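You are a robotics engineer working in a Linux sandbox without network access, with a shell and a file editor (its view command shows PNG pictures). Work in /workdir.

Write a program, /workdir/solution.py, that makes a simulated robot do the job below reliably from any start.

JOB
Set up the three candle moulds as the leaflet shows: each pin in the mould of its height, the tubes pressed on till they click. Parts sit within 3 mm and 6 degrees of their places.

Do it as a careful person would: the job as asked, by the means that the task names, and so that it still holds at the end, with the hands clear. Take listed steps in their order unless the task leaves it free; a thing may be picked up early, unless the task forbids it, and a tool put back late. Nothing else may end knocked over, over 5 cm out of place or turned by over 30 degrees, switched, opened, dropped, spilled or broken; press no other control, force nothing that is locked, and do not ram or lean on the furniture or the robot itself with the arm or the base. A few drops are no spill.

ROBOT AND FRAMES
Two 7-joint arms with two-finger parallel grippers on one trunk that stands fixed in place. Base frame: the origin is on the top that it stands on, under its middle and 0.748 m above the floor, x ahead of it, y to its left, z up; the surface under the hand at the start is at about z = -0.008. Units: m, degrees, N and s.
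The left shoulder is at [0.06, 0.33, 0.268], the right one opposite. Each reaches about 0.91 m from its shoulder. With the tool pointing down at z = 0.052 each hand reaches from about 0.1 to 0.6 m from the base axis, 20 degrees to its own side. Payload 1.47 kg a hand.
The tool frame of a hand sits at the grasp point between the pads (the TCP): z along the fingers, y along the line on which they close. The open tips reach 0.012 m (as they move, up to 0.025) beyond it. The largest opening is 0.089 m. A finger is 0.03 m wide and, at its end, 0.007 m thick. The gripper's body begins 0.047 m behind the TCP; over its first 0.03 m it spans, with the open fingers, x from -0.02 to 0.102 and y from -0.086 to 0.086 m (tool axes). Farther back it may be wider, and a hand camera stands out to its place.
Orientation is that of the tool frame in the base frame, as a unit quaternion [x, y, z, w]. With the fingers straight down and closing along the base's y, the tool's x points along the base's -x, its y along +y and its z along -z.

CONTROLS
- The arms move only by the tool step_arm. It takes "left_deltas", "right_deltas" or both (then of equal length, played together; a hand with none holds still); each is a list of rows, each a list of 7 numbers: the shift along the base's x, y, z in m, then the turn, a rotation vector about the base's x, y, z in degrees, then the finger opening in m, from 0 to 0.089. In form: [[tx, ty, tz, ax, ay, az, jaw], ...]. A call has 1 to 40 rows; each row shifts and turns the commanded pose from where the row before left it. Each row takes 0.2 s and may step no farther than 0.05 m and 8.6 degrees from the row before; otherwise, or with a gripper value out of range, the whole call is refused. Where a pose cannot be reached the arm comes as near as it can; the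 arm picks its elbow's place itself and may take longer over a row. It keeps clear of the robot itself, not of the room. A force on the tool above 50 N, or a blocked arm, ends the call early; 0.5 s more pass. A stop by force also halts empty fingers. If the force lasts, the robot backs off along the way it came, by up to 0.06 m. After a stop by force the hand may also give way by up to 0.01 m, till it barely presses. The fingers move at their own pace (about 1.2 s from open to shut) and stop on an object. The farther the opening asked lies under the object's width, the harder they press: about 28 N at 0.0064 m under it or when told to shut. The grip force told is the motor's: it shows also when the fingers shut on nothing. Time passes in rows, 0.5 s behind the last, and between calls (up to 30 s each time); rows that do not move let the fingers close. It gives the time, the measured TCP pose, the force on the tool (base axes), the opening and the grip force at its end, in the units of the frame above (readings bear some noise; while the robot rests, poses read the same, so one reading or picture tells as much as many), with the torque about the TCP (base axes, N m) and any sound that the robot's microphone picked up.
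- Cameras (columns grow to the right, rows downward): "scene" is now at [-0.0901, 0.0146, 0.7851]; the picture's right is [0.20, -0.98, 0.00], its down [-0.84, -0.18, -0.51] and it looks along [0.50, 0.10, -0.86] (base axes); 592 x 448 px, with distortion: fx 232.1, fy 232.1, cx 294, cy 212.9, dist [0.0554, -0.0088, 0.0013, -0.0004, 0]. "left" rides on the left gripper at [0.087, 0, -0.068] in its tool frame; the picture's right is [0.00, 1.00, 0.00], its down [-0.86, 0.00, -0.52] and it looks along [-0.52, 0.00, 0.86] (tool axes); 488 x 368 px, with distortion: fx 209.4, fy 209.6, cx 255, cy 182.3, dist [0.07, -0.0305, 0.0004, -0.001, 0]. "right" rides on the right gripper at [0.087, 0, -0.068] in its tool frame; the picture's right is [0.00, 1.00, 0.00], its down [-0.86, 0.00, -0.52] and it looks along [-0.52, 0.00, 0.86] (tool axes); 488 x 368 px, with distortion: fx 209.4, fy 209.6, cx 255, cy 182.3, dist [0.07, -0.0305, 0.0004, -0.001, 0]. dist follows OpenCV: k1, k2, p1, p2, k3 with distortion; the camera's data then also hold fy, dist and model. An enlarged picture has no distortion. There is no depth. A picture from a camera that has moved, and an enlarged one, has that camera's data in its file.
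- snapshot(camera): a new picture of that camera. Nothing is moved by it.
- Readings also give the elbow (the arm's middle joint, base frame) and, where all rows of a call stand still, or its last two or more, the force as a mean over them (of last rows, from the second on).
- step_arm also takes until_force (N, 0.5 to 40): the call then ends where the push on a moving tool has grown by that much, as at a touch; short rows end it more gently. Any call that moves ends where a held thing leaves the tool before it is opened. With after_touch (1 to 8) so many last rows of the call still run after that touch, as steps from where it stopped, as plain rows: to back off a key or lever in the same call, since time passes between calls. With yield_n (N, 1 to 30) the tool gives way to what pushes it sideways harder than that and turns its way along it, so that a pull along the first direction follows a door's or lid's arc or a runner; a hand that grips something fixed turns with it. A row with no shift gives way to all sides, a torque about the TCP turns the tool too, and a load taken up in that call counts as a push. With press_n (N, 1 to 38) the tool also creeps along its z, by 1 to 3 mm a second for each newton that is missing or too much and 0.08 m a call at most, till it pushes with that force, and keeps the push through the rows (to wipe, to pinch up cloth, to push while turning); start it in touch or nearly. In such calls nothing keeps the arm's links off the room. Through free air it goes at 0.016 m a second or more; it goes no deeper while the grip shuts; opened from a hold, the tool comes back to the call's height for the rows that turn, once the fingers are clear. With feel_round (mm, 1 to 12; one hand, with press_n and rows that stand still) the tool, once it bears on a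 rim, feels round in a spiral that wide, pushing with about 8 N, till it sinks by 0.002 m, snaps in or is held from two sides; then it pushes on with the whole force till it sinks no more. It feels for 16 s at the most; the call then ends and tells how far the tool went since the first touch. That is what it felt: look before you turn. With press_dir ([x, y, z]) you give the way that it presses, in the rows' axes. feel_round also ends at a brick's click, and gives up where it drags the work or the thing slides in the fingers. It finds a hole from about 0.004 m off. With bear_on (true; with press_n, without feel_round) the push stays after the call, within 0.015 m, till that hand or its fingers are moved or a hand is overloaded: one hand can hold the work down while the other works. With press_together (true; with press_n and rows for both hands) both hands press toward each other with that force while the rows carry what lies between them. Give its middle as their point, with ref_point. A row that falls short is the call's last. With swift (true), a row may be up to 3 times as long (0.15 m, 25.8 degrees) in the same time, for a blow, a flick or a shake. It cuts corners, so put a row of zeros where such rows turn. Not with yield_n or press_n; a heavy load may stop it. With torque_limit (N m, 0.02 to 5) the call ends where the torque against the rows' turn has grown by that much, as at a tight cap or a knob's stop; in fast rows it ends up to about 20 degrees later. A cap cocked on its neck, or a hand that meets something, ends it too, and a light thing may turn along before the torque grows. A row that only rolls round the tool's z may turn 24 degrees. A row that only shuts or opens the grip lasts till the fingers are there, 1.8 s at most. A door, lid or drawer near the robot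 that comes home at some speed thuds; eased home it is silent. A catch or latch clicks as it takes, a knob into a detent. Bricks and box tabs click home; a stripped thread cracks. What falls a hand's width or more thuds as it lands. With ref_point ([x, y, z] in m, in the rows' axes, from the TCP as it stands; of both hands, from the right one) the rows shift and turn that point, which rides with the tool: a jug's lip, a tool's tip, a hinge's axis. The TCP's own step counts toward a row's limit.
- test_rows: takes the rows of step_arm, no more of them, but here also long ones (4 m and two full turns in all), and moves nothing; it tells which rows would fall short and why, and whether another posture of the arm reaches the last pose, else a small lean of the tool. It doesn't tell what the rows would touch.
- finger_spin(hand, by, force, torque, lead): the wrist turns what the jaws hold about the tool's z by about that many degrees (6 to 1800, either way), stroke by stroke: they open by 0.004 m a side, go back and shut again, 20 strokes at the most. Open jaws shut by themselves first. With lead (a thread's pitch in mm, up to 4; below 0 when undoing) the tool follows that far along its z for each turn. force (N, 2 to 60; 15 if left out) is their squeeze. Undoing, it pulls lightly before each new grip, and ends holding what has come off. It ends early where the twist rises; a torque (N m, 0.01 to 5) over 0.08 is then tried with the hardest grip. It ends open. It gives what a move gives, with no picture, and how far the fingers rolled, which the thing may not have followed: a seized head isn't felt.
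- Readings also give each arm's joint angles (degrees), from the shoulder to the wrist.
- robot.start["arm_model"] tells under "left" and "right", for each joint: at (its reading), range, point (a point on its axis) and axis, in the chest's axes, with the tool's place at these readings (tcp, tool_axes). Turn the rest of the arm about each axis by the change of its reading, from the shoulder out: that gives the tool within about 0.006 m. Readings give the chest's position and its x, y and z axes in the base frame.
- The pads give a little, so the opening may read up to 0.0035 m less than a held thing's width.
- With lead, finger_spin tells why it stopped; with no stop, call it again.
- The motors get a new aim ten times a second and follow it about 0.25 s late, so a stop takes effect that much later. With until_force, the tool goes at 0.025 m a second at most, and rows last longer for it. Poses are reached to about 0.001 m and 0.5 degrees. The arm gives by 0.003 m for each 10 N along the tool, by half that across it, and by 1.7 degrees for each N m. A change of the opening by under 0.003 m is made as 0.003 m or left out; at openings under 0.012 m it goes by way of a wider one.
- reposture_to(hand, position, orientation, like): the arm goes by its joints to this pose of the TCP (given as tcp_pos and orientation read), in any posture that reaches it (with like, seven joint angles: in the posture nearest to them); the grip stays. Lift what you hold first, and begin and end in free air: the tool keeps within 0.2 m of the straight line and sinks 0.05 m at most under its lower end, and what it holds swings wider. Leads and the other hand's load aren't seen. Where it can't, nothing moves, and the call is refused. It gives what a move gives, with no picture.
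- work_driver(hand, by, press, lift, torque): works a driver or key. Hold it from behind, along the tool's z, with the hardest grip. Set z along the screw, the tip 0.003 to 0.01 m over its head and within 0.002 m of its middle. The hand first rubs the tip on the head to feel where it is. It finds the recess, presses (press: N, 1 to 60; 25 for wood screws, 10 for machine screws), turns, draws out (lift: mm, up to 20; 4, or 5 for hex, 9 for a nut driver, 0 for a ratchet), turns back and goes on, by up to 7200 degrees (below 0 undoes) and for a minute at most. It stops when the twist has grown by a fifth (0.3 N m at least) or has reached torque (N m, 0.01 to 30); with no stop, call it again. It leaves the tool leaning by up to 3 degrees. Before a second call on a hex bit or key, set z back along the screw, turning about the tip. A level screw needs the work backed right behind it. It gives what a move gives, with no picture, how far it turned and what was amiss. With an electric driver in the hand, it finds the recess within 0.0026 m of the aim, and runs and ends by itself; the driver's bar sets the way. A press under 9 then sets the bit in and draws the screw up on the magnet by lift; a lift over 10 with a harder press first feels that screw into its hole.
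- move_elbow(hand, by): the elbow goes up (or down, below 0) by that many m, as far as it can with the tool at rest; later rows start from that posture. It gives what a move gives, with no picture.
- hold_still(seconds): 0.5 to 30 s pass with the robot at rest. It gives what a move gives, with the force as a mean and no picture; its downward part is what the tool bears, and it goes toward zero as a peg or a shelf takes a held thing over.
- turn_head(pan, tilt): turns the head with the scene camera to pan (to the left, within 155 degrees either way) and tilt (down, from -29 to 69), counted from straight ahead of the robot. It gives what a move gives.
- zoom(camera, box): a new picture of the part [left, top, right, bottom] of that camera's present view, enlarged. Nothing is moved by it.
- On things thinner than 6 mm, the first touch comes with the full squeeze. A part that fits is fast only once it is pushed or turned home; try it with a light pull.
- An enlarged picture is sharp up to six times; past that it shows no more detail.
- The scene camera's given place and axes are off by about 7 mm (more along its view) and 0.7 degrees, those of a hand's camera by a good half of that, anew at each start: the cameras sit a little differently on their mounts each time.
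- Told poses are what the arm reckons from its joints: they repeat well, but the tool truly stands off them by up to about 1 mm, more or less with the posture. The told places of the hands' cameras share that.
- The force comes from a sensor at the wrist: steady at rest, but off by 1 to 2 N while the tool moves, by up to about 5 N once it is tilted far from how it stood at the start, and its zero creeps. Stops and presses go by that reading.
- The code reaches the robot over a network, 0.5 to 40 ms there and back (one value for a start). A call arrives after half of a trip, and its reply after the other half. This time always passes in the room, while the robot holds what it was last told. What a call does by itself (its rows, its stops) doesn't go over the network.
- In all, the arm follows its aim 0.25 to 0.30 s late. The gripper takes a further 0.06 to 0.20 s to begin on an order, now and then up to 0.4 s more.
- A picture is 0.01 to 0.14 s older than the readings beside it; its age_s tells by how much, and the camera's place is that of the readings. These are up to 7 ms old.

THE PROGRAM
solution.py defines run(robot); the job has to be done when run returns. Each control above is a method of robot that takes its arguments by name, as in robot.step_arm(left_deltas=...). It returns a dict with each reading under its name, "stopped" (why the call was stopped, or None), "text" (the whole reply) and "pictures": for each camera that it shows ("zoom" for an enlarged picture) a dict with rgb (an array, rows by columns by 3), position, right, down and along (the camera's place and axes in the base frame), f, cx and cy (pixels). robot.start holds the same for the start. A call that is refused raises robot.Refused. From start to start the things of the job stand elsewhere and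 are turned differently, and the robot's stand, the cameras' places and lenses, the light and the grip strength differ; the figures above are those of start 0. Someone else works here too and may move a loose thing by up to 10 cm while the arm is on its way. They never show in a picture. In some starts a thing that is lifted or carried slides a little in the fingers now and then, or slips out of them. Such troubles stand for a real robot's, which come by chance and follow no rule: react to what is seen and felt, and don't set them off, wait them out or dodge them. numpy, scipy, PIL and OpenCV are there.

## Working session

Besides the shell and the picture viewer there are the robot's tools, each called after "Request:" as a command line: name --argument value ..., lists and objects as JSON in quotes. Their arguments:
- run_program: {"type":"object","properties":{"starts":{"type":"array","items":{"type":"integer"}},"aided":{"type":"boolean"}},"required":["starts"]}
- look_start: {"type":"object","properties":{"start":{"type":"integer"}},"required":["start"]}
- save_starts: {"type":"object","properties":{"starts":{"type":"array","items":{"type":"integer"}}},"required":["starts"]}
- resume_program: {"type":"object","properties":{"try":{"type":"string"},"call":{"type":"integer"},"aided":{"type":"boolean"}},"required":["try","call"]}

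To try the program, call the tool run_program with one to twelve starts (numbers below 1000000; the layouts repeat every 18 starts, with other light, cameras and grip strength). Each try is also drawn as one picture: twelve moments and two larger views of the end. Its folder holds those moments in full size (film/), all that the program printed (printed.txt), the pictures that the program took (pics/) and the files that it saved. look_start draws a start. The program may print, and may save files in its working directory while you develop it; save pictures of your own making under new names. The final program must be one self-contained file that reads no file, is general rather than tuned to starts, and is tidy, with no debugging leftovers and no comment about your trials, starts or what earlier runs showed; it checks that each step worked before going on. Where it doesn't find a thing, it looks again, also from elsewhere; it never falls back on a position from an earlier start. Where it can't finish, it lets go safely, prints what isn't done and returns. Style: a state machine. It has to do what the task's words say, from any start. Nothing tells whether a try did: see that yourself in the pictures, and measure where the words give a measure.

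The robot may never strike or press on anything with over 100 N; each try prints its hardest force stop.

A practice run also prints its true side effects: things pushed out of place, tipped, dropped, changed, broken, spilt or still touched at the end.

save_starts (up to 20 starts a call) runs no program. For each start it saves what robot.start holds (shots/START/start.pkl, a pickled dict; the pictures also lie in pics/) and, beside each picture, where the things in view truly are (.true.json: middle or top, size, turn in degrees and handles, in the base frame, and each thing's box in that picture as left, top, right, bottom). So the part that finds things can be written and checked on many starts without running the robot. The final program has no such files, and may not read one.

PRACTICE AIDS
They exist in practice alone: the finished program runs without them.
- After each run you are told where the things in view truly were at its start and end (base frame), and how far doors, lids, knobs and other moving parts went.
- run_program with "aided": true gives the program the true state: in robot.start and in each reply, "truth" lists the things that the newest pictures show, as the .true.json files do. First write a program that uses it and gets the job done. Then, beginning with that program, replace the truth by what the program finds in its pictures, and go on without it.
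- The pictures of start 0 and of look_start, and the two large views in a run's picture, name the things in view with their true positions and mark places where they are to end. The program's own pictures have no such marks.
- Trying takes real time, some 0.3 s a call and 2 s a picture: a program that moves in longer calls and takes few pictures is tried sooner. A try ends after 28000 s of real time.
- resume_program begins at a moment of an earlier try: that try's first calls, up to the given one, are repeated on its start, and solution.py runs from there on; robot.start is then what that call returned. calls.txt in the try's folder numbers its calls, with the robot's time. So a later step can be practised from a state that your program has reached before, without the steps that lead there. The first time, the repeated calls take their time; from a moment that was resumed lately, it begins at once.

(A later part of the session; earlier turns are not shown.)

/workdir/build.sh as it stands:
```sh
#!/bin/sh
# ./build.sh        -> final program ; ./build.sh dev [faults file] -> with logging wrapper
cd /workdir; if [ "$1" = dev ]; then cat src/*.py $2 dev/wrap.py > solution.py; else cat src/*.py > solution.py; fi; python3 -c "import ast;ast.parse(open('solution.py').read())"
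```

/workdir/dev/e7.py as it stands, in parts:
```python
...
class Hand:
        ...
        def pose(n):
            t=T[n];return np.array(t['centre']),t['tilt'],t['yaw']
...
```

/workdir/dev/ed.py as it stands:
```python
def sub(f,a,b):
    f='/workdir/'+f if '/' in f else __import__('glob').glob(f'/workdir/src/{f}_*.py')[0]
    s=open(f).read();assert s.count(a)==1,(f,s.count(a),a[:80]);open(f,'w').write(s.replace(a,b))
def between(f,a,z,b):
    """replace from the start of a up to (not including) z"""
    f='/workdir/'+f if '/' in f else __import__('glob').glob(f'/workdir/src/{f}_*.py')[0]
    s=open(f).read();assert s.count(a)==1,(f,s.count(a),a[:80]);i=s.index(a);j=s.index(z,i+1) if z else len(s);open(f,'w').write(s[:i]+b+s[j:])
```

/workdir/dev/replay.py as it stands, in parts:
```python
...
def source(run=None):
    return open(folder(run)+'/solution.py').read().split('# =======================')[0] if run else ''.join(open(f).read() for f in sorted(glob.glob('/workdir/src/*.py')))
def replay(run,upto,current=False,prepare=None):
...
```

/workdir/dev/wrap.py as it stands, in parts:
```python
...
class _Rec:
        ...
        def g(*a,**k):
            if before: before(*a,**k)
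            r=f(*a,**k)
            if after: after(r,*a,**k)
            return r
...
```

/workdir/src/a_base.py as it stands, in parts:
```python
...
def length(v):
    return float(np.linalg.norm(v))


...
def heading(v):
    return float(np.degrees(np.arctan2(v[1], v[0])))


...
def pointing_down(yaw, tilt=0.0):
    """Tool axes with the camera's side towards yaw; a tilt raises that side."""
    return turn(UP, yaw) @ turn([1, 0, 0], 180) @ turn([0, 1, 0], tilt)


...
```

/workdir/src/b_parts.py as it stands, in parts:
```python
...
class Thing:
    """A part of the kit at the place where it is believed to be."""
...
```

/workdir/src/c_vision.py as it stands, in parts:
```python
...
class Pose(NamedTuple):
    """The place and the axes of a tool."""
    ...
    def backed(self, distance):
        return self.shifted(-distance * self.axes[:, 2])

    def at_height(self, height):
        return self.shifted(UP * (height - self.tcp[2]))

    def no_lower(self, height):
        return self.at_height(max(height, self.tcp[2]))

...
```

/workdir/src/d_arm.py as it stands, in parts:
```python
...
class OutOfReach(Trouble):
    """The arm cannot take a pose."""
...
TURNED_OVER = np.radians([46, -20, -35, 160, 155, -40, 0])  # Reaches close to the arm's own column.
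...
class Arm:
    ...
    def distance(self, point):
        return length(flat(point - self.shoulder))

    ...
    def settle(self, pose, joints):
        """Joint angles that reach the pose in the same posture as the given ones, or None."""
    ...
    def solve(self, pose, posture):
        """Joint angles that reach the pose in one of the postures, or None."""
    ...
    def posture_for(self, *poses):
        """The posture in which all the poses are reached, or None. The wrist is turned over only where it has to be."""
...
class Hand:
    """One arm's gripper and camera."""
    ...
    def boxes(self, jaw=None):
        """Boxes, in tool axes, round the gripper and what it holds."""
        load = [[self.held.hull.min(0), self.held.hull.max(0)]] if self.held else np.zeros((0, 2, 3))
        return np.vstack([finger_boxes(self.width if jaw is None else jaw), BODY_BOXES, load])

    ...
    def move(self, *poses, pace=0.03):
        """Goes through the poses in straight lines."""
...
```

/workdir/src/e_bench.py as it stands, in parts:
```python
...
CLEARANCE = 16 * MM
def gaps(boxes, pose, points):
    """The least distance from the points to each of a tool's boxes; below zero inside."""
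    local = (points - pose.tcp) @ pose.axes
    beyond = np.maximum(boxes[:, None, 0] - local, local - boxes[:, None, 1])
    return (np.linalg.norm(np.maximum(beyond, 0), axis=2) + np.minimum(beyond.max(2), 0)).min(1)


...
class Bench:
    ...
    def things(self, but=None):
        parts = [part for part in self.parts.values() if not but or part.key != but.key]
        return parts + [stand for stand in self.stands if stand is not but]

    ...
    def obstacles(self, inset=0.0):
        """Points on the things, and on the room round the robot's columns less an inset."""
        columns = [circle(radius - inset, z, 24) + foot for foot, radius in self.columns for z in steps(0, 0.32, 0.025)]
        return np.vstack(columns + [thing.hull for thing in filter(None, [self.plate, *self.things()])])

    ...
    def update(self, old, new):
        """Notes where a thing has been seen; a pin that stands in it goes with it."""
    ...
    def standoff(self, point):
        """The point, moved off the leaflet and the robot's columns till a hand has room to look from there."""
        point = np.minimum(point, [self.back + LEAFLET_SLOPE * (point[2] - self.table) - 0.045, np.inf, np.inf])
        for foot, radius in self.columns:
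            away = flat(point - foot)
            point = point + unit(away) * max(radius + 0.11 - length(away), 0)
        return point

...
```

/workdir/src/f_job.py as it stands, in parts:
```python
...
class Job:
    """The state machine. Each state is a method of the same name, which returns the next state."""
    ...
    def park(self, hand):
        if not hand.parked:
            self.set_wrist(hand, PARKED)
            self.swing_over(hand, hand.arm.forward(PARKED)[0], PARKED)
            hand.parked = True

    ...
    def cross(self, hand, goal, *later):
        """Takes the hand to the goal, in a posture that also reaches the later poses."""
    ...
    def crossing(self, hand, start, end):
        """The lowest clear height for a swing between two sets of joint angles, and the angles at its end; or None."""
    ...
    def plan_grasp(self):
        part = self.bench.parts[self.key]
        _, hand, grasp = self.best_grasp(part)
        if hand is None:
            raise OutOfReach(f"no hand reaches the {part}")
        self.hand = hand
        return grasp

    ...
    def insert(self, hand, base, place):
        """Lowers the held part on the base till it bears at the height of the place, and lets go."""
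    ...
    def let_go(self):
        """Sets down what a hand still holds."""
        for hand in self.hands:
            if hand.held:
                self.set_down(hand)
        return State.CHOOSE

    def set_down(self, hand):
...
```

```bash
cd /workdir && tail -70 runs/035_start84/log.txt | cut -c1-220
```

```text
  #425 789.8 r step? [322.8 191.7  81. ] yaw -14  F [0.1, -0.3, 0.8] [0.0, 0.01, 0.0] w 39.6/28 TOUCH 
    release 0.6 high
  #426 791.0 r step [322.7 191.7  80.9] yaw -14  F [0.3, -0.2, 0.0] [0.03, 0.03, -0.01] w 55.2/0  
  #427 792.2 r step [323.4 191.5 126.6] yaw -14  F [0.2, -0.2, -0.3] [0.03, 0.03, -0.01] w 55.2/0  
== VERIFY ('cap', 0) t 792.2 cpu 102
  #428 793.9 r step [322.6 191.4 117.2] yaw -14  F [0.1, -0.3, -0.1]  w 55.2/0  
  #429 zoom r 
  #430 796.8 r repo [323.  191.4 117.7] yaw 86 [ 62  28   2  98  -1  54 -22] F [0.3, -0.3, -0.2]  w 55.2/0  
  #431 zoom r 
    study small cap [322.5 191.6  60.2] tilt 1.2 sc 0.80 err [ 0.5 -0.4  0.2] ttilt 0 spinerr -0.3
== PICK ('cap', 2) t 796.8 cpu 106
    grasp cost 1.87 spare 16
  #432 804.4 r repo [278.6 -17.3 258.1] yaw -25 [ 52 -22   2 135   1  62  80] F [0.2, -0.2, -0.3]  w 55.2/0  
  #433 806.5 r repo [370.7 113.1 470.8] yaw -31 [ 53 -22   2 135   6   1  75] F [-0.5, 0.0, -2.1]  w 55.2/0  
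  #434 810.4 r repo [353.6  54.3 333.5] yaw -31 [ 52 -22   4 135 160   0 -78] F [-0.6, 0.2, -2.0]  w 55.2/0  
  #435 812.5 r repo [ 247.6 -176.2  252.7] yaw -34 [ 56 -22  -1 135 164 -62 -84] F [0.4, -0.4, -0.7]  w 55.2/0  
  #436 814.1 r step [ 247.7 -176.6  310.3] yaw -34  F [0.7, -0.4, -0.7]  w 55.2/0  
  #437 818.1 r repo [ 198.7 -211.9  306.1] yaw -175 [108 -43 -34 133 157 -85  79] F [0.1, -0.2, -0.2]  w 55.2/0  
  #438 819.9 r step [ 197.8 -212.3  135.3] yaw -175  F [0.3, -0.3, 0.0]  w 55.2/0  
  #439 821.0 r step [ 197.9 -212.2  135.2] yaw -175  F [0.1, -0.4, -0.3]  w 68.0/0  
  #440 zoom r 
    sight large cap [ 183.8 -224.7    6. ] tilt 1.0 sc 0.62 err [ 0.8  0.3 -1. ] ttilt 0 spinerr -0.2 moved [ 0.6  0.  -0.1]
    grasp cost 1.89 spare 16
PRINT Setback in PICK: the right hand does not get to [ 0.2 -0.2  0.1].
== LET_GO ('cap', 2) t 821.0 cpu 110
== PICK ('cap', 2) t 821.0 cpu 112
    grasp cost 1.95 spare 16
PRINT Setback in PICK: the right hand does not get to [ 0.2 -0.2  0.1].
== LET_GO ('cap', 2) t 821.0 cpu 115
== PICK ('cap', 2) t 821.0 cpu 116
    grasp cost 2.16 spare 16
PRINT Setback in PICK: the left hand does not get to [ 0.2 -0.2  0.1].
== LET_GO ('cap', 2) t 821.0 cpu 118
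== PICK ('cap', 2) t 821.0 cpu 120
    grasp cost 2.29 spare 16
PRINT Setback in PICK: the right hand does not get to [ 0.2 -0.2  0.1].
== LET_GO ('cap', 2) t 821.0 cpu 122
== PICK ('cap', 2) t 821.0 cpu 123
    grasp cost 2.33 spare 16
PRINT Setback in PICK: the left hand does not get to [ 0.2 -0.2  0.1].
== LET_GO ('cap', 2) t 821.0 cpu 125
== PICK ('cap', 2) t 821.0 cpu 126
    grasp cost 2.71 spare 16
PRINT Setback in PICK: the right hand does not get to [ 0.2 -0.2  0.1].
== LET_GO ('cap', 2) t 821.0 cpu 129
== PICK ('cap', 2) t 821.0 cpu 130
    grasp cost 2.74 spare 16
PRINT Setback in PICK: the left hand does not get to [ 0.2 -0.2  0.1].
== LET_GO ('cap', 2) t 821.0 cpu 133
== PICK ('cap', 2) t 821.0 cpu 134
    grasp cost 2.90 spare 16
PRINT Setback in PICK: the left hand does not get to [ 0.2 -0.2  0.1].
== LET_GO ('cap', 2) t 821.0 cpu 136
== FINAL_CHECK ('cap', 2) t 821.0 cpu 136
== VERIFY ('cap', 0) t 821.0 cpu 136
PRINT Setback in VERIFY: the left hand does not get to [0.3 0.2 0.1].
== LET_GO ('cap', 0) t 821.0 cpu 138
== FINAL_CHECK ('cap', 0) t 821.0 cpu 138
== VERIFY ('cap', 1) t 821.0 cpu 138
PRINT Setback in VERIFY: the left hand does not get to [0.2 0.2 0.1].
== LET_GO ('cap', 1) t 821.0 cpu 140
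== FINAL_CHECK ('cap', 1) t 821.0 cpu 140
== VERIFY ('tube', 2) t 821.0 cpu 140
PRINT Setback in VERIFY: the left hand does not get to [0.2 0.2 0.1].
== LET_GO ('tube', 2) t 821.0 cpu 142
== FINAL_CHECK ('tube', 2) t 821.0 cpu 142
== WITHDRAW ('tube', 2) t 821.0 cpu 142
PRINT Setback in WITHDRAW: the right hand has no clear way to [ 0.2 -0.2  0.2].
PRINT Not done: large cap.
END plug0[ 0 -1]z0t0 plug1[0 0]z0t0 plug2[0 0]z0t0 pin0[ 0 -1]z-1t0 pin1[0 0]z-1t0 pin2[ 1 -1]z-1t3 tube0[ 0 -1]z-1t0 tube1[0 0]z-1t0 tube2[0 0]z-1t0 cap0[ 0 -1]z-1t0y0 cap1[0 0]z-0t0y-1 cap2[-63 423]z-83t0y0
```

```bash
cd /workdir && cat dev/q3.py; cat > /tmp/q.py <<'E'
import sys;sys.path.insert(0,'dev')
from replay import *
def prep(G):
    o=G['Job'].look_at_part
    def f(j,d,r):
        if j.left.robot.n>=440: raise Stop
        return o(j,d,r)
    G['Job'].look_at_part=f
G,job,bot=replay('035_start84',441,prepare=prep)
b=job.bench
d=lambda t:(t.kind,t.size,t.foot,t.axes,t.scale)
pickle.dump(dict(start=bot.start,things=[d(t) for t in b.things()],plate=d(b.plate),mounted=b.mounted,table=b.table,back=b.back,hands=[(tuple(h.pose),h.joints,h.width,h.jaw,h.parked) for h in job.hands]),open('dev/state84.pkl','wb'))
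E
time python3 /tmp/q.py
```

```text
import re,sys,glob
kind=sys.argv[1]
for run in sys.argv[2:]:
  for f in sorted(glob.glob(f'/workdir/runs/*{run}*/log.txt')):
    on=False;rel=''
    for l in open(f):
        if 'release' in l: rel=l.split()[1]
        if l.startswith('=='):
            if on: print(' ',*row)
            on=l.startswith(f"== PRESS ('{kind}'");row=[f.split('/')[-2],l.split(')')[0][-1],'rel',rel]
        elif on and l.strip().startswith('#') and 'step' in l:
            v=re.findall(r'\[([^\]]*)\]',l);z=float(v[0].split()[2]);F=[float(x) for x in v[1].split(',')]
            if F[2]>3 or 'TOUCH' in l or 'limit' in l or 'snap' in l: row.append(f"{z}:{F[2]:.0f}"+('T' if 'TOUCH' in l else '')+('!' if 'limit' in l else '')+('S' if 'snap' in l else ''))
real	1m41.072s
user	1m41.035s
sys	0m0.369s
```

```bash
cd /workdir && cat > dev/state.py <<'E'
import sys;sys.path.insert(0,'dev')
from replay import *
G={'__name__':'s'};exec(source(),G);globals().update({k:v for k,v in G.items() if k!='__name__'})
def load(f):
    S=pickle.load(open(f,'rb'))
    class R: start=S['start'];Refused=Refused
    job=Job(R);b=job.bench;b.table=S['table'];b.back=S['back'];b.mounted=S['mounted'];b.plate=Thing(*S['plate'])
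    for t in S['things']:
        t=Thing(*t)
        if t.kind=='stand': b.stands.append(t)
        else: b.parts[t.key]=t
    for h,(p,j,w,jaw,pk) in zip(job.hands,S['hands']): h.pose=Pose(*p);h.joints=j;h.width=w;h.jaw=jaw;h.parked=pk
    return job
E
cat > /tmp/q.py <<'E'
import sys;sys.path.insert(0,'dev')
from state import *
job=load('dev/state84.pkl');b=job.bench;h=job.right
print(h.pose.tcp*1000,np.degrees(h.joints))
ob=b.obstacles(CLEARANCE)
for z in np.arange(0.135,0.43,0.025):
    p=h.pose.at_height(z);j=h.arm.settle(p,h.joints)
    print(round(z,3),None if j is None else np.degrees(j),gaps(h.boxes(),p,ob)*1000)
job.key=('cap',2);g=job.plan_grasp();print(g.pose.tcp*1000,heading(g.pose.axes[:,0]),job.hand.side)
over=Pose(b.standoff(g.pose.backed(0.045).tcp),g.pose.axes);print(over.tcp*1000)
po=h.arm.posture_for(over,g.pose);print(np.degrees(po));j=h.arm.solve(over,po);print(np.degrees(j))
print(job.crossing(h,h.joints,j))
E
python3 /tmp/q.py
```

```text
[ 197.9 -212.2  135.3] [108.7 -35.1 -47.8 155.4 148.2 -54.4  81.3]
0.135 [108.7 -35.1 -47.8 155.5 148.2 -54.3  81.5] [107.  115.9 136.1 140.6  91.3  88.5  82.7  74.5  58.9   9.4  56.2]
0.16 [109.8 -39.4 -45.7 153.4 148.4 -60.5  83.2] [131.7 136.8 136.1 140.6  91.3  88.5  82.7  74.6  58.9   9.4  56.3]
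0.185 [112.1 -43.3 -44.1 151.  148.5 -66.6  85.5] [136.8 136.8 136.1 140.6  91.3  88.5  82.7  74.6  59.    9.4  58.2]
0.21 [115.2 -46.9 -42.8 148.3 148.5 -72.5  88.2] [136.8 136.8 136.1 140.6  91.3  88.5  82.7  74.6  59.    9.4  69. ]
0.235 [118.9 -50.  -41.6 145.4 148.6 -78.3  91.2] [136.8 136.8 136.1 140.6  91.3  88.5  82.7  74.6  59.1   9.4  85.9]
0.26 [123.2 -52.8 -40.4 142.2 148.6 -84.   94.6] [136.8 136.8 136.1 140.6  91.3  88.5  82.7  74.6  59.1   9.4 106.1]
0.285 None [136.8 136.8 136.1 140.6  91.3  88.5  82.7  74.6  64.2  15.1 127.9]
0.31 None [136.8 136.8 136.7 143.1  91.4  88.5  83.7  79.3  77.4  38.  150.8]
0.335 None [136.8 136.9 141.3 149.9  91.4  88.6  91.   90.9  95.4  62.5 174.2]
0.36 None [138.4 140.  150.  160.3  93.8  93.4 103.9 107.2 116.1  87.3 198.1]
0.385 None [144.3 147.4 162.1 173.7 102.3 104.2 120.7 126.4 138.2 112.2 222.1]
0.41 None [154.1 158.5 176.9 189.4 115.7 119.3 140.  147.3 161.2 137.1 246.4]
[ 183.8 -224.7   24.9] 105.00000000000001 right
[ 198.7 -212.1   69.9]
[ 46. -20. -35. 160. 155. -40.   0.]
[106.  -17.1 -54.5 157.8 155.2 -34.9 148.4]
None
```

```bash
cd /workdir; grep -h REFUSED runs/03*/log.txt runs/02[5-9]*/log.txt | sed 's/.*\] //' | cut -c1-200 | sort | uniq -c | sort -rn | head
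```

```text
    159 it found no way there; nothing moved
```

```bash
cd /workdir && python3 - <<'E'
import sys;sys.path.insert(0,'dev')
from ed import *
sub('e','radius + 0.11 - length(away)','radius + 0.13 - length(away)')
sub('f','''        """Sets down what a hand still holds."""
        for hand in self.hands:
            if hand.held:
                self.set_down(hand)
''','''        """Sets down what a hand still holds, and takes the hand up into free air."""
        for hand in self.hands:
            if hand.held:
                self.set_down(hand)
            if not hand.parked:
                raised = hand.pose.no_lower(0.2)
                hand.move(raised, Pose(self.bench.standoff(raised.tcp), raised.axes))
''')
E
cat > /tmp/q.py <<'E'
import sys;sys.path.insert(0,'dev')
from state import *
job=load('dev/state84.pkl');b=job.bench
def mv(h,*poses,**k):
    for p in poses:
        j=h.arm.settle(p,h.joints)
        if j is None: raise OutOfReach('short')
        h.pose,h.joints=p,j
def sw(h,p,j): h.pose=p;h.joints=j
Hand.move=mv;Hand.swing_to=sw
rng=np.random.default_rng(0);n=0;bad=0
for h in job.hands:
  for i in range(150):
    p=b.standoff(np.array([rng.uniform(0.1,0.5),h.outward*rng.uniform(-0.3,0.58),0.2]));pose=Pose(p,pointing_down(rng.uniform(-180,180)))
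    po=h.arm.posture_for(pose)
    if po is None: continue
    h.pose=pose;h.joints=h.arm.solve(pose,po);h.parked=False;n+=1
    try:
        st='park';job.park(h);st='back';job.cross(h,pose)
    except Trouble as e: bad+=1;print(h.side,st,p*1000,round(heading(pose.axes[:,0])),po is TURNED_OVER,round(h.arm.distance(p),3),e)
print(n,bad)
E
time python3 /tmp/q.py
```

```text
276 0
real	1m41.574s
user	1m27.883s
sys	0m13.548s
```

```bash
cd /workdir && python3 dev/lint.py; ./build.sh dev
```

```text
attrs never read set()
unknown attrs set()
long lines [] total 1843
```

Request:
run_program --starts '[84,91,92,97,98,100,101,102]' --aided true

```text
start 84: the program ran to its end; ended at 896 s after 479 calls; force stops 0; side effects: none; picture: runs/036_start84/film.png
truly, at the start (base frame, m): mould plate middle [0.232, 0.196, 0.004], turned 177.0 degrees; small mould plug middle [0.354, 0.409, 0.01], turned -90.0 degrees; small centring cap middle [0.361, -0.234, 0.007], turned -3.0 degrees; medium mould plug middle [0.354, 0.333, 0.01], turned -90.0 degrees; medium centring cap middle [0.272, -0.229, 0.007], turned -3.0 degrees; large mould plug middle [0.354, 0.485, 0.01], turned -90.0 degrees; large centring cap middle [0.183, -0.225, 0.007], turned -3.0 degrees; small mould tube middle [0.365, -0.145, 0.024], turned -3.0 degrees; medium mould tube middle [0.188, -0.136, 0.032], turned -3.0 degrees; large mould tube middle [0.314, -0.353, 0.018], turned -160.0 degrees; leaflet middle [0.542, 0.099, 0.128], turned -93.0 degrees; yellow t-shirt middle [0.518, -0.296, 0.03], its own corners (two of the hem, then the upper outer ends) [[0.42, -0.323, -0.001], [0.511, -0.331, -0.003], [0.582, -0.372, 0.0], [0.489, -0.199, -0.003]], the middle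 of its top edge [0.615, -0.262, 0.006], 23% lying open; tube tray middle [0.274, -0.185, 0.001], turned -3.0 degrees
truly, at the end (base frame, m): mould plate middle [0.232, 0.196, 0.004], turned 177.0 degrees; small centring cap middle [0.322, 0.191, 0.06], turned 177.0 degrees; medium mould plug middle [0.232, 0.196, 0.016], turned -91.0 degrees; medium centring cap middle [0.232, 0.196, 0.075], turned -3.0 degrees; large mould plug middle [0.142, 0.201, 0.016], turned 77.0 degrees; long wick pin middle [0.142, 0.2, 0.059], turned -134.0 degrees; large centring cap middle [0.142, 0.2, 0.089], turned 178.0 degrees; small mould tube middle [0.322, 0.191, 0.037], turned -63.0 degrees; medium mould tube middle [0.232, 0.196, 0.044], turned -18.0 degrees; large mould tube middle [0.142, 0.201, 0.051], turned -135.0 degrees; plug tray middle [0.31, 0.409, 0.006], turned -90.0 degrees; creased cotton square middle [0.448, 0.874, 0.136], its own corners [[0.279, 1.032, 0.138], [0.259, 0.767, 0.136], [0.602, 0.73, 0.139], [0.622, 0.996, 0.137]], 100% lying open; iron heat dial middle [0.095, 0.88, 0.216], turned to 0.0 degrees (shut 0.0, open 270.0); ironing board middle [0.445, 0.875, -0.306], turned -3.0 degrees; yellow t-shirt middle [0.518, -0.296, 0.03], its own corners (two of the hem, then the upper outer ends) [[0.42, -0.323, -0.001], [0.511, -0.331, -0.003], [0.582, -0.372, 0.0], [0.489, -0.199, -0.003]], the middle of its top edge [0.615, -0.262, 0.006], 23% lying open; iron middle [0.096, 0.895, 0.212], turned -93.0 degrees
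truly, parts that move: iron heat dial turns from 0 (shut) to 270 (open) degrees: 0 at the start, 0 to 0 on the way, 0 at the end
[478] All three moulds are set up.

start 91: the program ran to its end; ended at 781 s after 441 calls; force stops 0; side effects: none; picture: runs/036_start91/film.png
truly, at the start (base frame, m): mould plate middle [0.258, 0.038, 0.007], turned -159.0 degrees; small mould plug middle [0.397, 0.36, 0.013], turned -95.0 degrees; small centring cap middle [0.269, -0.299, 0.01], turned -94.0 degrees; medium mould plug middle [0.39, 0.282, 0.013], turned -95.0 degrees; medium wick pin middle [0.299, 0.44, 0.043], turned -95.0 degrees; medium centring cap middle [0.274, -0.216, 0.01], turned -94.0 degrees; large mould plug middle [0.405, 0.438, 0.013], turned -95.0 degrees; long wick pin middle [0.29, 0.369, 0.051], turned -95.0 degrees; large centring cap middle [0.279, -0.134, 0.01], turned -94.0 degrees; small mould tube middle [0.383, -0.281, 0.02], turned -44.0 degrees; medium mould tube middle [0.375, -0.14, 0.035], turned -94.0 degrees; large mould tube middle [0.37, -0.222, 0.043], turned -94.0 degrees; leaflet middle [0.597, 0.11, 0.131], turned -93.0 degrees; yellow t-shirt middle [0.555, -0.33, 0.033], its own corners (two of the hem, then the upper outer ends) [[0.456, -0.353, 0.002], [0.547, -0.364, 0.0], [0.617, -0.407, 0.003], [0.529, -0.232, 0.0]], the middle of its top edge [0.652, -0.297, 0.009], 23% lying open; tube tray middle [0.322, -0.219, 0.005], turned -94.0 degrees
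truly, at the end (base frame, m): mould plate middle [0.258, 0.038, 0.007], turned -159.0 degrees; small mould plug middle [0.345, 0.071, 0.019], turned -90.0 degrees; small centring cap middle [0.345, 0.071, 0.065], turned 21.0 degrees; medium mould plug middle [0.259, 0.039, 0.019], turned -105.0 degrees; medium centring cap middle [0.259, 0.039, 0.08], turned 22.0 degrees; large mould plug middle [0.173, 0.005, 0.019], turned 147.0 degrees; long wick pin middle [0.173, 0.005, 0.064], turned -93.0 degrees; large centring cap middle [0.173, 0.005, 0.095], turned -159.0 degrees; small mould tube middle [0.345, 0.071, 0.041], turned -79.0 degrees; medium mould tube middle [0.259, 0.039, 0.048], turned -109.0 degrees; large mould tube middle [0.173, 0.005, 0.056], turned -124.0 degrees; creased cotton square middle [0.516, 0.842, 0.139], its own corners [[0.35, 1.005, 0.14], [0.323, 0.74, 0.139], [0.665, 0.694, 0.142], [0.692, 0.959, 0.14]], 100% lying open; plug tray middle [0.352, 0.365, 0.009], turned -95.0 degrees; ironing board middle [0.512, 0.844, -0.303], turned -5.0 degrees; yellow t-shirt middle [0.555, -0.33, 0.033], its own corners (two of the hem, then the upper outer ends) [[0.456, -0.353, 0.002], [0.547, -0.364, 0.0], [0.617, -0.407, 0.003], [0.529, -0.232, 0.0]], the middle of its top edge [0.652, -0.297, 0.009], 23% lying open
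[440] All three moulds are set up.

start 92: the program ran to its end; ended at 817 s after 462 calls; force stops 0; side effects: none; picture: runs/036_start92/film.png
truly, at the start (base frame, m): mould plate middle [0.354, 0.087, -0.001], turned -30.0 degrees; small mould plug middle [0.356, 0.367, 0.006], turned -98.0 degrees; small centring cap middle [0.472, -0.238, 0.002], turned 4.0 degrees; medium mould plug middle [0.345, 0.292, 0.006], turned -98.0 degrees; medium centring cap middle [0.386, -0.243, 0.002], turned 4.0 degrees; large mould plug middle [0.366, 0.442, 0.006], turned -98.0 degrees; large centring cap middle [0.3, -0.249, 0.002], turned 4.0 degrees; small mould tube middle [0.395, -0.338, 0.008], turned 14.0 degrees; medium mould tube middle [0.294, -0.155, 0.027], turned 4.0 degrees; large mould tube middle [0.391, -0.178, 0.018], turned 89.0 degrees; leaflet middle [0.62, 0.224, 0.124], turned -88.0 degrees; tube tray middle [0.383, -0.196, -0.003], turned 4.0 degrees; yellow t-shirt middle [0.632, -0.28, 0.025], its own corners (two of the hem, then the upper outer ends) [[0.537, -0.316, -0.005], [0.629, -0.315, -0.007], [0.704, -0.348, -0.005], [0.594, -0.186, -0.008]], the middle of its top edge [0.725, -0.235, 0.002], 23% lying open
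truly, at the end (base frame, m): mould plate middle [0.354, 0.087, -0.001], turned -30.0 degrees; small mould plug middle [0.276, 0.132, 0.011], turned -114.0 degrees; small centring cap middle [0.277, 0.132, 0.056], turned -30.0 degrees; medium mould plug middle [0.354, 0.087, 0.011], turned -106.0 degrees; medium centring cap middle [0.354, 0.088, 0.07], turned -31.0 degrees; large mould plug middle [0.432, 0.043, 0.011], turned 179.0 degrees; long wick pin middle [0.432, 0.043, 0.055], turned -116.0 degrees; large centring cap middle [0.432, 0.043, 0.085], turned 150.0 degrees; small mould tube middle [0.276, 0.132, 0.032], turned -75.0 degrees; medium mould tube middle [0.354, 0.087, 0.04], turned -10.0 degrees; large mould tube middle [0.432, 0.043, 0.047], turned -116.0 degrees; creased cotton square middle [0.441, 0.877, 0.132], its own corners [[0.256, 1.017, 0.133], [0.264, 0.751, 0.132], [0.609, 0.75, 0.135], [0.601, 1.016, 0.132]], 100% lying open; plug tray middle [0.312, 0.372, 0.001], turned -98.0 degrees; ironing board middle [0.438, 0.878, -0.31], turned 3.0 degrees
[461] All three moulds are set up.

start 97: the program ran to its end; ended at 1078 s after 612 calls; force stops 0; side effects: none; picture: runs/036_start97/film.png
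truly, at the start (base frame, m): mould plate middle [0.244, 0.061, -0.001], turned 5.0 degrees; small mould plug middle [0.415, 0.316, 0.006], turned -90.0 degrees; short wick pin middle [0.313, 0.249, 0.028], turned -90.0 degrees; small centring cap middle [0.279, -0.346, 0.002], turned -93.0 degrees; medium mould plug middle [0.415, 0.239, 0.006], turned -90.0 degrees; medium centring cap middle [0.284, -0.267, 0.002], turned -93.0 degrees; large mould plug middle [0.416, 0.392, 0.006], turned -90.0 degrees; long wick pin middle [0.31, 0.315, 0.043], turned -90.0 degrees; large centring cap middle [0.288, -0.188, 0.002], turned -93.0 degrees; small mould tube middle [0.393, -0.363, 0.012], turned -115.0 degrees; medium mould tube middle [0.381, -0.194, 0.027], turned -93.0 degrees; large mould tube middle [0.39, -0.29, 0.018], turned 91.0 degrees; leaflet middle [0.621, 0.085, 0.124], turned -99.0 degrees; yellow t-shirt middle [0.568, -0.387, 0.025], its own corners (two of the hem, then the upper outer ends) [[0.469, -0.41, -0.005], [0.56, -0.421, -0.007], [0.63, -0.465, -0.005], [0.543, -0.289, -0.008]], the middle of its top edge [0.666, -0.355, 0.002], 23% lying open; tube tray middle [0.33, -0.27, -0.003], turned -93.0 degrees
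truly, at the end (base frame, m): mould plate middle [0.244, 0.061, -0.001], turned 5.0 degrees; small mould plug middle [0.154, 0.053, 0.011], turned 51.0 degrees; short wick pin middle [0.154, 0.053, 0.04], turned -16.0 degrees; small centring cap middle [0.154, 0.053, 0.056], turned 4.0 degrees; medium mould plug middle [0.244, 0.061, 0.012], turned -76.0 degrees; medium wick pin middle [0.245, 0.061, 0.048], turned -106.0 degrees; medium centring cap middle [0.245, 0.061, 0.071], turned 5.0 degrees; large mould plug middle [0.334, 0.069, 0.012], turned 0.0 degrees; long wick pin middle [0.334, 0.069, 0.055], turned -90.0 degrees; large centring cap middle [0.334, 0.069, 0.086], turned 5.0 degrees; small mould tube middle [0.154, 0.053, 0.033], turned -85.0 degrees; medium mould tube middle [0.244, 0.061, 0.04], turned -124.0 degrees; large mould tube middle [0.334, 0.069, 0.048], turned 135.0 degrees; creased cotton square middle [0.537, 0.785, 0.132], its own corners [[0.373, 0.949, 0.133], [0.344, 0.685, 0.132], [0.686, 0.637, 0.135], [0.714, 0.901, 0.132]], 100% lying open; ironing board middle [0.534, 0.787, -0.31], turned -5.0 degrees; yellow t-shirt middle [0.568, -0.387, 0.025], its own corners (two of the hem, then the upper outer ends) [[0.469, -0.41, -0.005], [0.56, -0.421, -0.007], [0.63, -0.465, -0.005], [0.543, -0.289, -0.008]], the middle of its top edge [0.666, -0.355, 0.002], 23% lying open
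[262] Setback in PICK: the fingers did not get round the large tube.
[278] Setback in HAND_OVER: a swing of the left arm was refused.
[284] Setback in LET_GO: the left arm fell short.
[358] Setback in PICK: the small tube is not where it was.
[611] All three moulds are set up.

start 98: the program ran to its end; ended at 920 s after 526 calls; force stops 0; side effects: none; picture: runs/036_start98/film.png
truly, at the start (base frame, m): mould plate middle [0.219, 0.102, -0.001], turned 163.0 degrees; small mould plug middle [0.36, 0.375, 0.005], turned -95.0 degrees; small centring cap middle [0.29, -0.275, 0.002], turned -80.0 degrees; medium mould plug middle [0.353, 0.298, 0.005], turned -95.0 degrees; medium wick pin middle [0.263, 0.454, 0.035], turned -95.0 degrees; medium centring cap middle [0.275, -0.194, 0.002], turned -80.0 degrees; large mould plug middle [0.367, 0.452, 0.005], turned -95.0 degrees; long wick pin middle [0.255, 0.384, 0.042], turned -95.0 degrees; large centring cap middle [0.26, -0.113, 0.002], turned -80.0 degrees; small mould tube middle [0.353, -0.256, 0.012], turned 77.0 degrees; medium mould tube middle [0.353, -0.096, 0.027], turned -80.0 degrees; large mould tube middle [0.406, -0.334, 0.014], turned -52.0 degrees; leaflet middle [0.6, 0.134, 0.123], turned -92.0 degrees; yellow t-shirt middle [0.573, -0.284, 0.025], its own corners (two of the hem, then the upper outer ends) [[0.476, -0.314, -0.006], [0.567, -0.319, -0.008], [0.64, -0.358, -0.005], [0.541, -0.188, -0.008]], the middle of its top edge [0.668, -0.246, 0.001], 23% lying open; tube tray middle [0.321, -0.186, -0.003], turned -80.0 degrees
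truly, at the end (base frame, m): mould plate middle [0.219, 0.102, -0.001], turned 163.0 degrees; small mould plug middle [0.306, 0.074, 0.011], turned -135.0 degrees; small centring cap middle [0.307, 0.074, 0.056], turned -18.0 degrees; medium mould plug middle [0.219, 0.101, 0.011], turned -100.0 degrees; medium centring cap middle [0.218, 0.101, 0.071], turned -16.0 degrees; large mould plug middle [0.132, 0.128, 0.011], turned -62.0 degrees; long wick pin middle [0.132, 0.129, 0.055], turned -94.0 degrees; large centring cap middle [0.133, 0.129, 0.086], turned -18.0 degrees; small mould tube middle [0.306, 0.074, 0.032], turned -104.0 degrees; medium mould tube middle [0.219, 0.101, 0.04], turned -106.0 degrees; large mould tube middle [0.132, 0.128, 0.047], turned -123.0 degrees; plug tray middle [0.316, 0.379, 0.001], turned -95.0 degrees; creased cotton square middle [0.465, 0.883, 0.131], its own corners [[0.29, 1.036, 0.133], [0.279, 0.77, 0.131], [0.623, 0.745, 0.134], [0.634, 1.011, 0.132]], 100% lying open; ironing board middle [0.461, 0.884, -0.311], turned -1.0 degrees
[328] Setback in PICK: the large tube slipped out of the right hand.
[350] Setback in PICK: the large tube slipped out of the right hand.
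[525] All three moulds are set up.

start 100: the program ran to its end; ended at 849 s after 474 calls; force stops 0; side effects: none; picture: runs/036_start100/film.png
truly, at the start (base frame, m): mould plate middle [0.243, 0.164, -0.001], turned -149.0 degrees; small mould plug middle [0.324, 0.448, 0.005], turned -92.0 degrees; small centring cap middle [0.253, -0.248, 0.002], turned -88.0 degrees; medium mould plug middle [0.321, 0.366, 0.005], turned -92.0 degrees; medium centring cap middle [0.25, -0.162, 0.002], turned -88.0 degrees; large mould plug middle [0.326, 0.53, 0.005], turned -92.0 degrees; large centring cap middle [0.246, -0.075, 0.002], turned -88.0 degrees; small mould tube middle [0.385, -0.244, 0.012], turned 89.0 degrees; medium mould tube middle [0.345, -0.071, 0.029], turned -88.0 degrees; large mould tube middle [0.366, -0.156, 0.019], turned -42.0 degrees; leaflet middle [0.547, 0.258, 0.123], turned -90.0 degrees; yellow t-shirt middle [0.551, -0.241, 0.024], its own corners (two of the hem, then the upper outer ends) [[0.456, -0.276, -0.007], [0.548, -0.276, -0.008], [0.622, -0.31, -0.006], [0.513, -0.147, -0.009]], the middle of its top edge [0.644, -0.197, 0.001], 23% lying open; tube tray middle [0.299, -0.16, -0.004], turned -88.0 degrees
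truly, at the end (base frame, m): mould plate middle [0.243, 0.164, -0.001], turned -149.0 degrees; small mould plug middle [0.326, 0.214, 0.012], turned -106.0 degrees; small centring cap middle [0.327, 0.215, 0.06], turned 30.0 degrees; medium mould plug middle [0.243, 0.164, 0.012], turned -121.0 degrees; medium centring cap middle [0.243, 0.165, 0.076], turned -149.0 degrees; large mould plug middle [0.16, 0.114, 0.012], turned 165.0 degrees; long wick pin middle [0.16, 0.114, 0.059], turned -93.0 degrees; large centring cap middle [0.161, 0.115, 0.091], turned -149.0 degrees; small mould tube middle [0.326, 0.214, 0.035], turned 122.0 degrees; medium mould tube middle [0.243, 0.164, 0.042], turned -89.0 degrees; large mould tube middle [0.16, 0.114, 0.05], turned 122.0 degrees; plug tray middle [0.276, 0.45, 0.001], turned -92.0 degrees; creased cotton square middle [0.369, 0.918, 0.131], its own corners [[0.185, 1.059, 0.132], [0.191, 0.793, 0.13], [0.536, 0.789, 0.134], [0.53, 1.056, 0.131]], 100% lying open; leaflet middle [0.547, 0.258, 0.123], turned -90.0 degrees
truly, parts that move: iron heat dial turns from 0 (shut) to 270 (open) degrees: 0 at the start, 0 to 0 on the way, 0 at the end
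[473] All three moulds are set up.

start 101: the program ran to its end; ended at 1010 s after 602 calls; force stops 0; side effects: none; picture: runs/036_start101/film.png
truly, at the start (base frame, m): mould plate middle [0.254, 0.184, 0.006], turned -19.0 degrees; small mould plug middle [0.375, 0.44, 0.013], turned -97.0 degrees; small centring cap middle [0.28, -0.238, 0.009], turned -91.0 degrees; medium mould plug middle [0.366, 0.36, 0.013], turned -97.0 degrees; medium wick pin middle [0.277, 0.524, 0.044], turned -97.0 degrees; medium centring cap middle [0.282, -0.162, 0.009], turned -91.0 degrees; large mould plug middle [0.385, 0.519, 0.013], turned -97.0 degrees; long wick pin middle [0.266, 0.452, 0.051], turned -97.0 degrees; large centring cap middle [0.284, -0.086, 0.009], turned -91.0 degrees; small mould tube middle [0.446, -0.32, 0.015], turned -67.0 degrees; medium mould tube middle [0.388, -0.088, 0.035], turned -91.0 degrees; large mould tube middle [0.386, -0.165, 0.043], turned -91.0 degrees; leaflet middle [0.594, 0.194, 0.131], turned -86.0 degrees; yellow t-shirt middle [0.58, -0.26, 0.032], its own corners (two of the hem, then the upper outer ends) [[0.483, -0.29, 0.001], [0.575, -0.295, -0.001], [0.647, -0.334, 0.002], [0.548, -0.164, -0.001]], the middle of its top edge [0.676, -0.222, 0.009], 23% lying open; tube tray middle [0.334, -0.163, 0.004], turned -91.0 degrees; plug tray middle [0.329, 0.445, 0.008], turned -97.0 degrees
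truly, at the end (base frame, m): mould plate middle [0.254, 0.184, 0.006], turned -19.0 degrees; small mould plug middle [0.165, 0.215, 0.019], turned 153.0 degrees; small centring cap middle [0.165, 0.215, 0.066], turned 161.0 degrees; medium mould plug middle [0.254, 0.185, 0.019], turned -108.0 degrees; medium centring cap middle [0.254, 0.185, 0.081], turned -19.0 degrees; large mould plug middle [0.343, 0.153, 0.019], turned -108.0 degrees; long wick pin middle [0.344, 0.154, 0.065], turned -102.0 degrees; large centring cap middle [0.343, 0.153, 0.096], turned -19.0 degrees; small mould tube middle [0.165, 0.215, 0.041], turned -148.0 degrees; medium mould tube middle [0.254, 0.185, 0.049], turned -62.0 degrees; large mould tube middle [0.343, 0.153, 0.056], turned -47.0 degrees; plug tray middle [0.329, 0.445, 0.008], turned -97.0 degrees; creased cotton square middle [0.473, 0.907, 0.138], its own corners [[0.298, 1.06, 0.14], [0.287, 0.794, 0.138], [0.631, 0.769, 0.141], [0.642, 1.035, 0.139]], 100% lying open; iron middle [0.12, 0.917, 0.209], turned -91.0 degrees
[387] Setback in MOUNT: the small cap has missed its pin.
[555] Setback in MOUNT: the small cap does not go home.
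[601] All three moulds are set up.

start 102: the program ran to its end; ended at 839 s after 477 calls; force stops 0; side effects: none; picture: runs/036_start102/film.png
truly, at the start (base frame, m): mould plate middle [0.232, 0.196, 0.004], turned 177.0 degrees; small mould plug middle [0.354, 0.409, 0.01], turned -90.0 degrees; short wick pin middle [0.251, 0.342, 0.032], turned -90.0 degrees; small centring cap middle [0.361, -0.234, 0.007], turned -3.0 degrees; medium mould plug middle [0.354, 0.333, 0.01], turned -90.0 degrees; medium centring cap middle [0.272, -0.229, 0.007], turned -3.0 degrees; large mould plug middle [0.354, 0.485, 0.01], turned -90.0 degrees; large centring cap middle [0.183, -0.225, 0.007], turned -3.0 degrees; small mould tube middle [0.365, -0.145, 0.024], turned -3.0 degrees; medium mould tube middle [0.188, -0.136, 0.032], turned -3.0 degrees; large mould tube middle [0.314, -0.353, 0.018], turned -160.0 degrees; yellow t-shirt middle [0.518, -0.296, 0.03], its own corners (two of the hem, then the upper outer ends) [[0.42, -0.323, -0.001], [0.511, -0.331, -0.003], [0.582, -0.372, 0.0], [0.489, -0.199, -0.003]], the middle of its top edge [0.615, -0.262, 0.006], 23% lying open; leaflet middle [0.542, 0.099, 0.128], turned -93.0 degrees; tube tray middle [0.274, -0.185, 0.001], turned -3.0 degrees
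truly, at the end (base frame, m): mould plate middle [0.287, 0.132, 0.004], turned 174.0 degrees; small mould plug middle [0.377, 0.123, 0.016], turned -76.0 degrees; short wick pin middle [0.377, 0.123, 0.045], turned -76.0 degrees; small centring cap middle [0.377, 0.124, 0.06], turned -5.0 degrees; medium mould plug middle [0.287, 0.132, 0.016], turned -91.0 degrees; medium centring cap middle [0.287, 0.133, 0.075], turned -6.0 degrees; large mould plug middle [0.198, 0.14, 0.016], turned -170.0 degrees; long wick pin middle [0.198, 0.14, 0.059], turned -90.0 degrees; large centring cap middle [0.199, 0.14, 0.089], turned -7.0 degrees; small mould tube middle [0.377, 0.123, 0.037], turned 12.0 degrees; medium mould tube middle [0.287, 0.132, 0.044], turned -3.0 degrees; large mould tube middle [0.198, 0.14, 0.051], turned -105.0 degrees; plug tray middle [0.31, 0.409, 0.006], turned -90.0 degrees; creased cotton square middle [0.448, 0.874, 0.136], its own corners [[0.279, 1.032, 0.138], [0.259, 0.767, 0.136], [0.602, 0.73, 0.139], [0.622, 0.996, 0.137]], 100% lying open; ironing board middle [0.445, 0.875, -0.306], turned -3.0 degrees; yellow t-shirt middle [0.518, -0.296, 0.03], its own corners (two of the hem, then the upper outer ends) [[0.42, -0.323, -0.001], [0.511, -0.331, -0.003], [0.582, -0.372, 0.0], [0.489, -0.199, -0.003]], the middle of its top edge [0.615, -0.262, 0.006], 23% lying open
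[22] Setback in SURVEY: the views of the plate disagree.
[476] All three moulds are set up.
```

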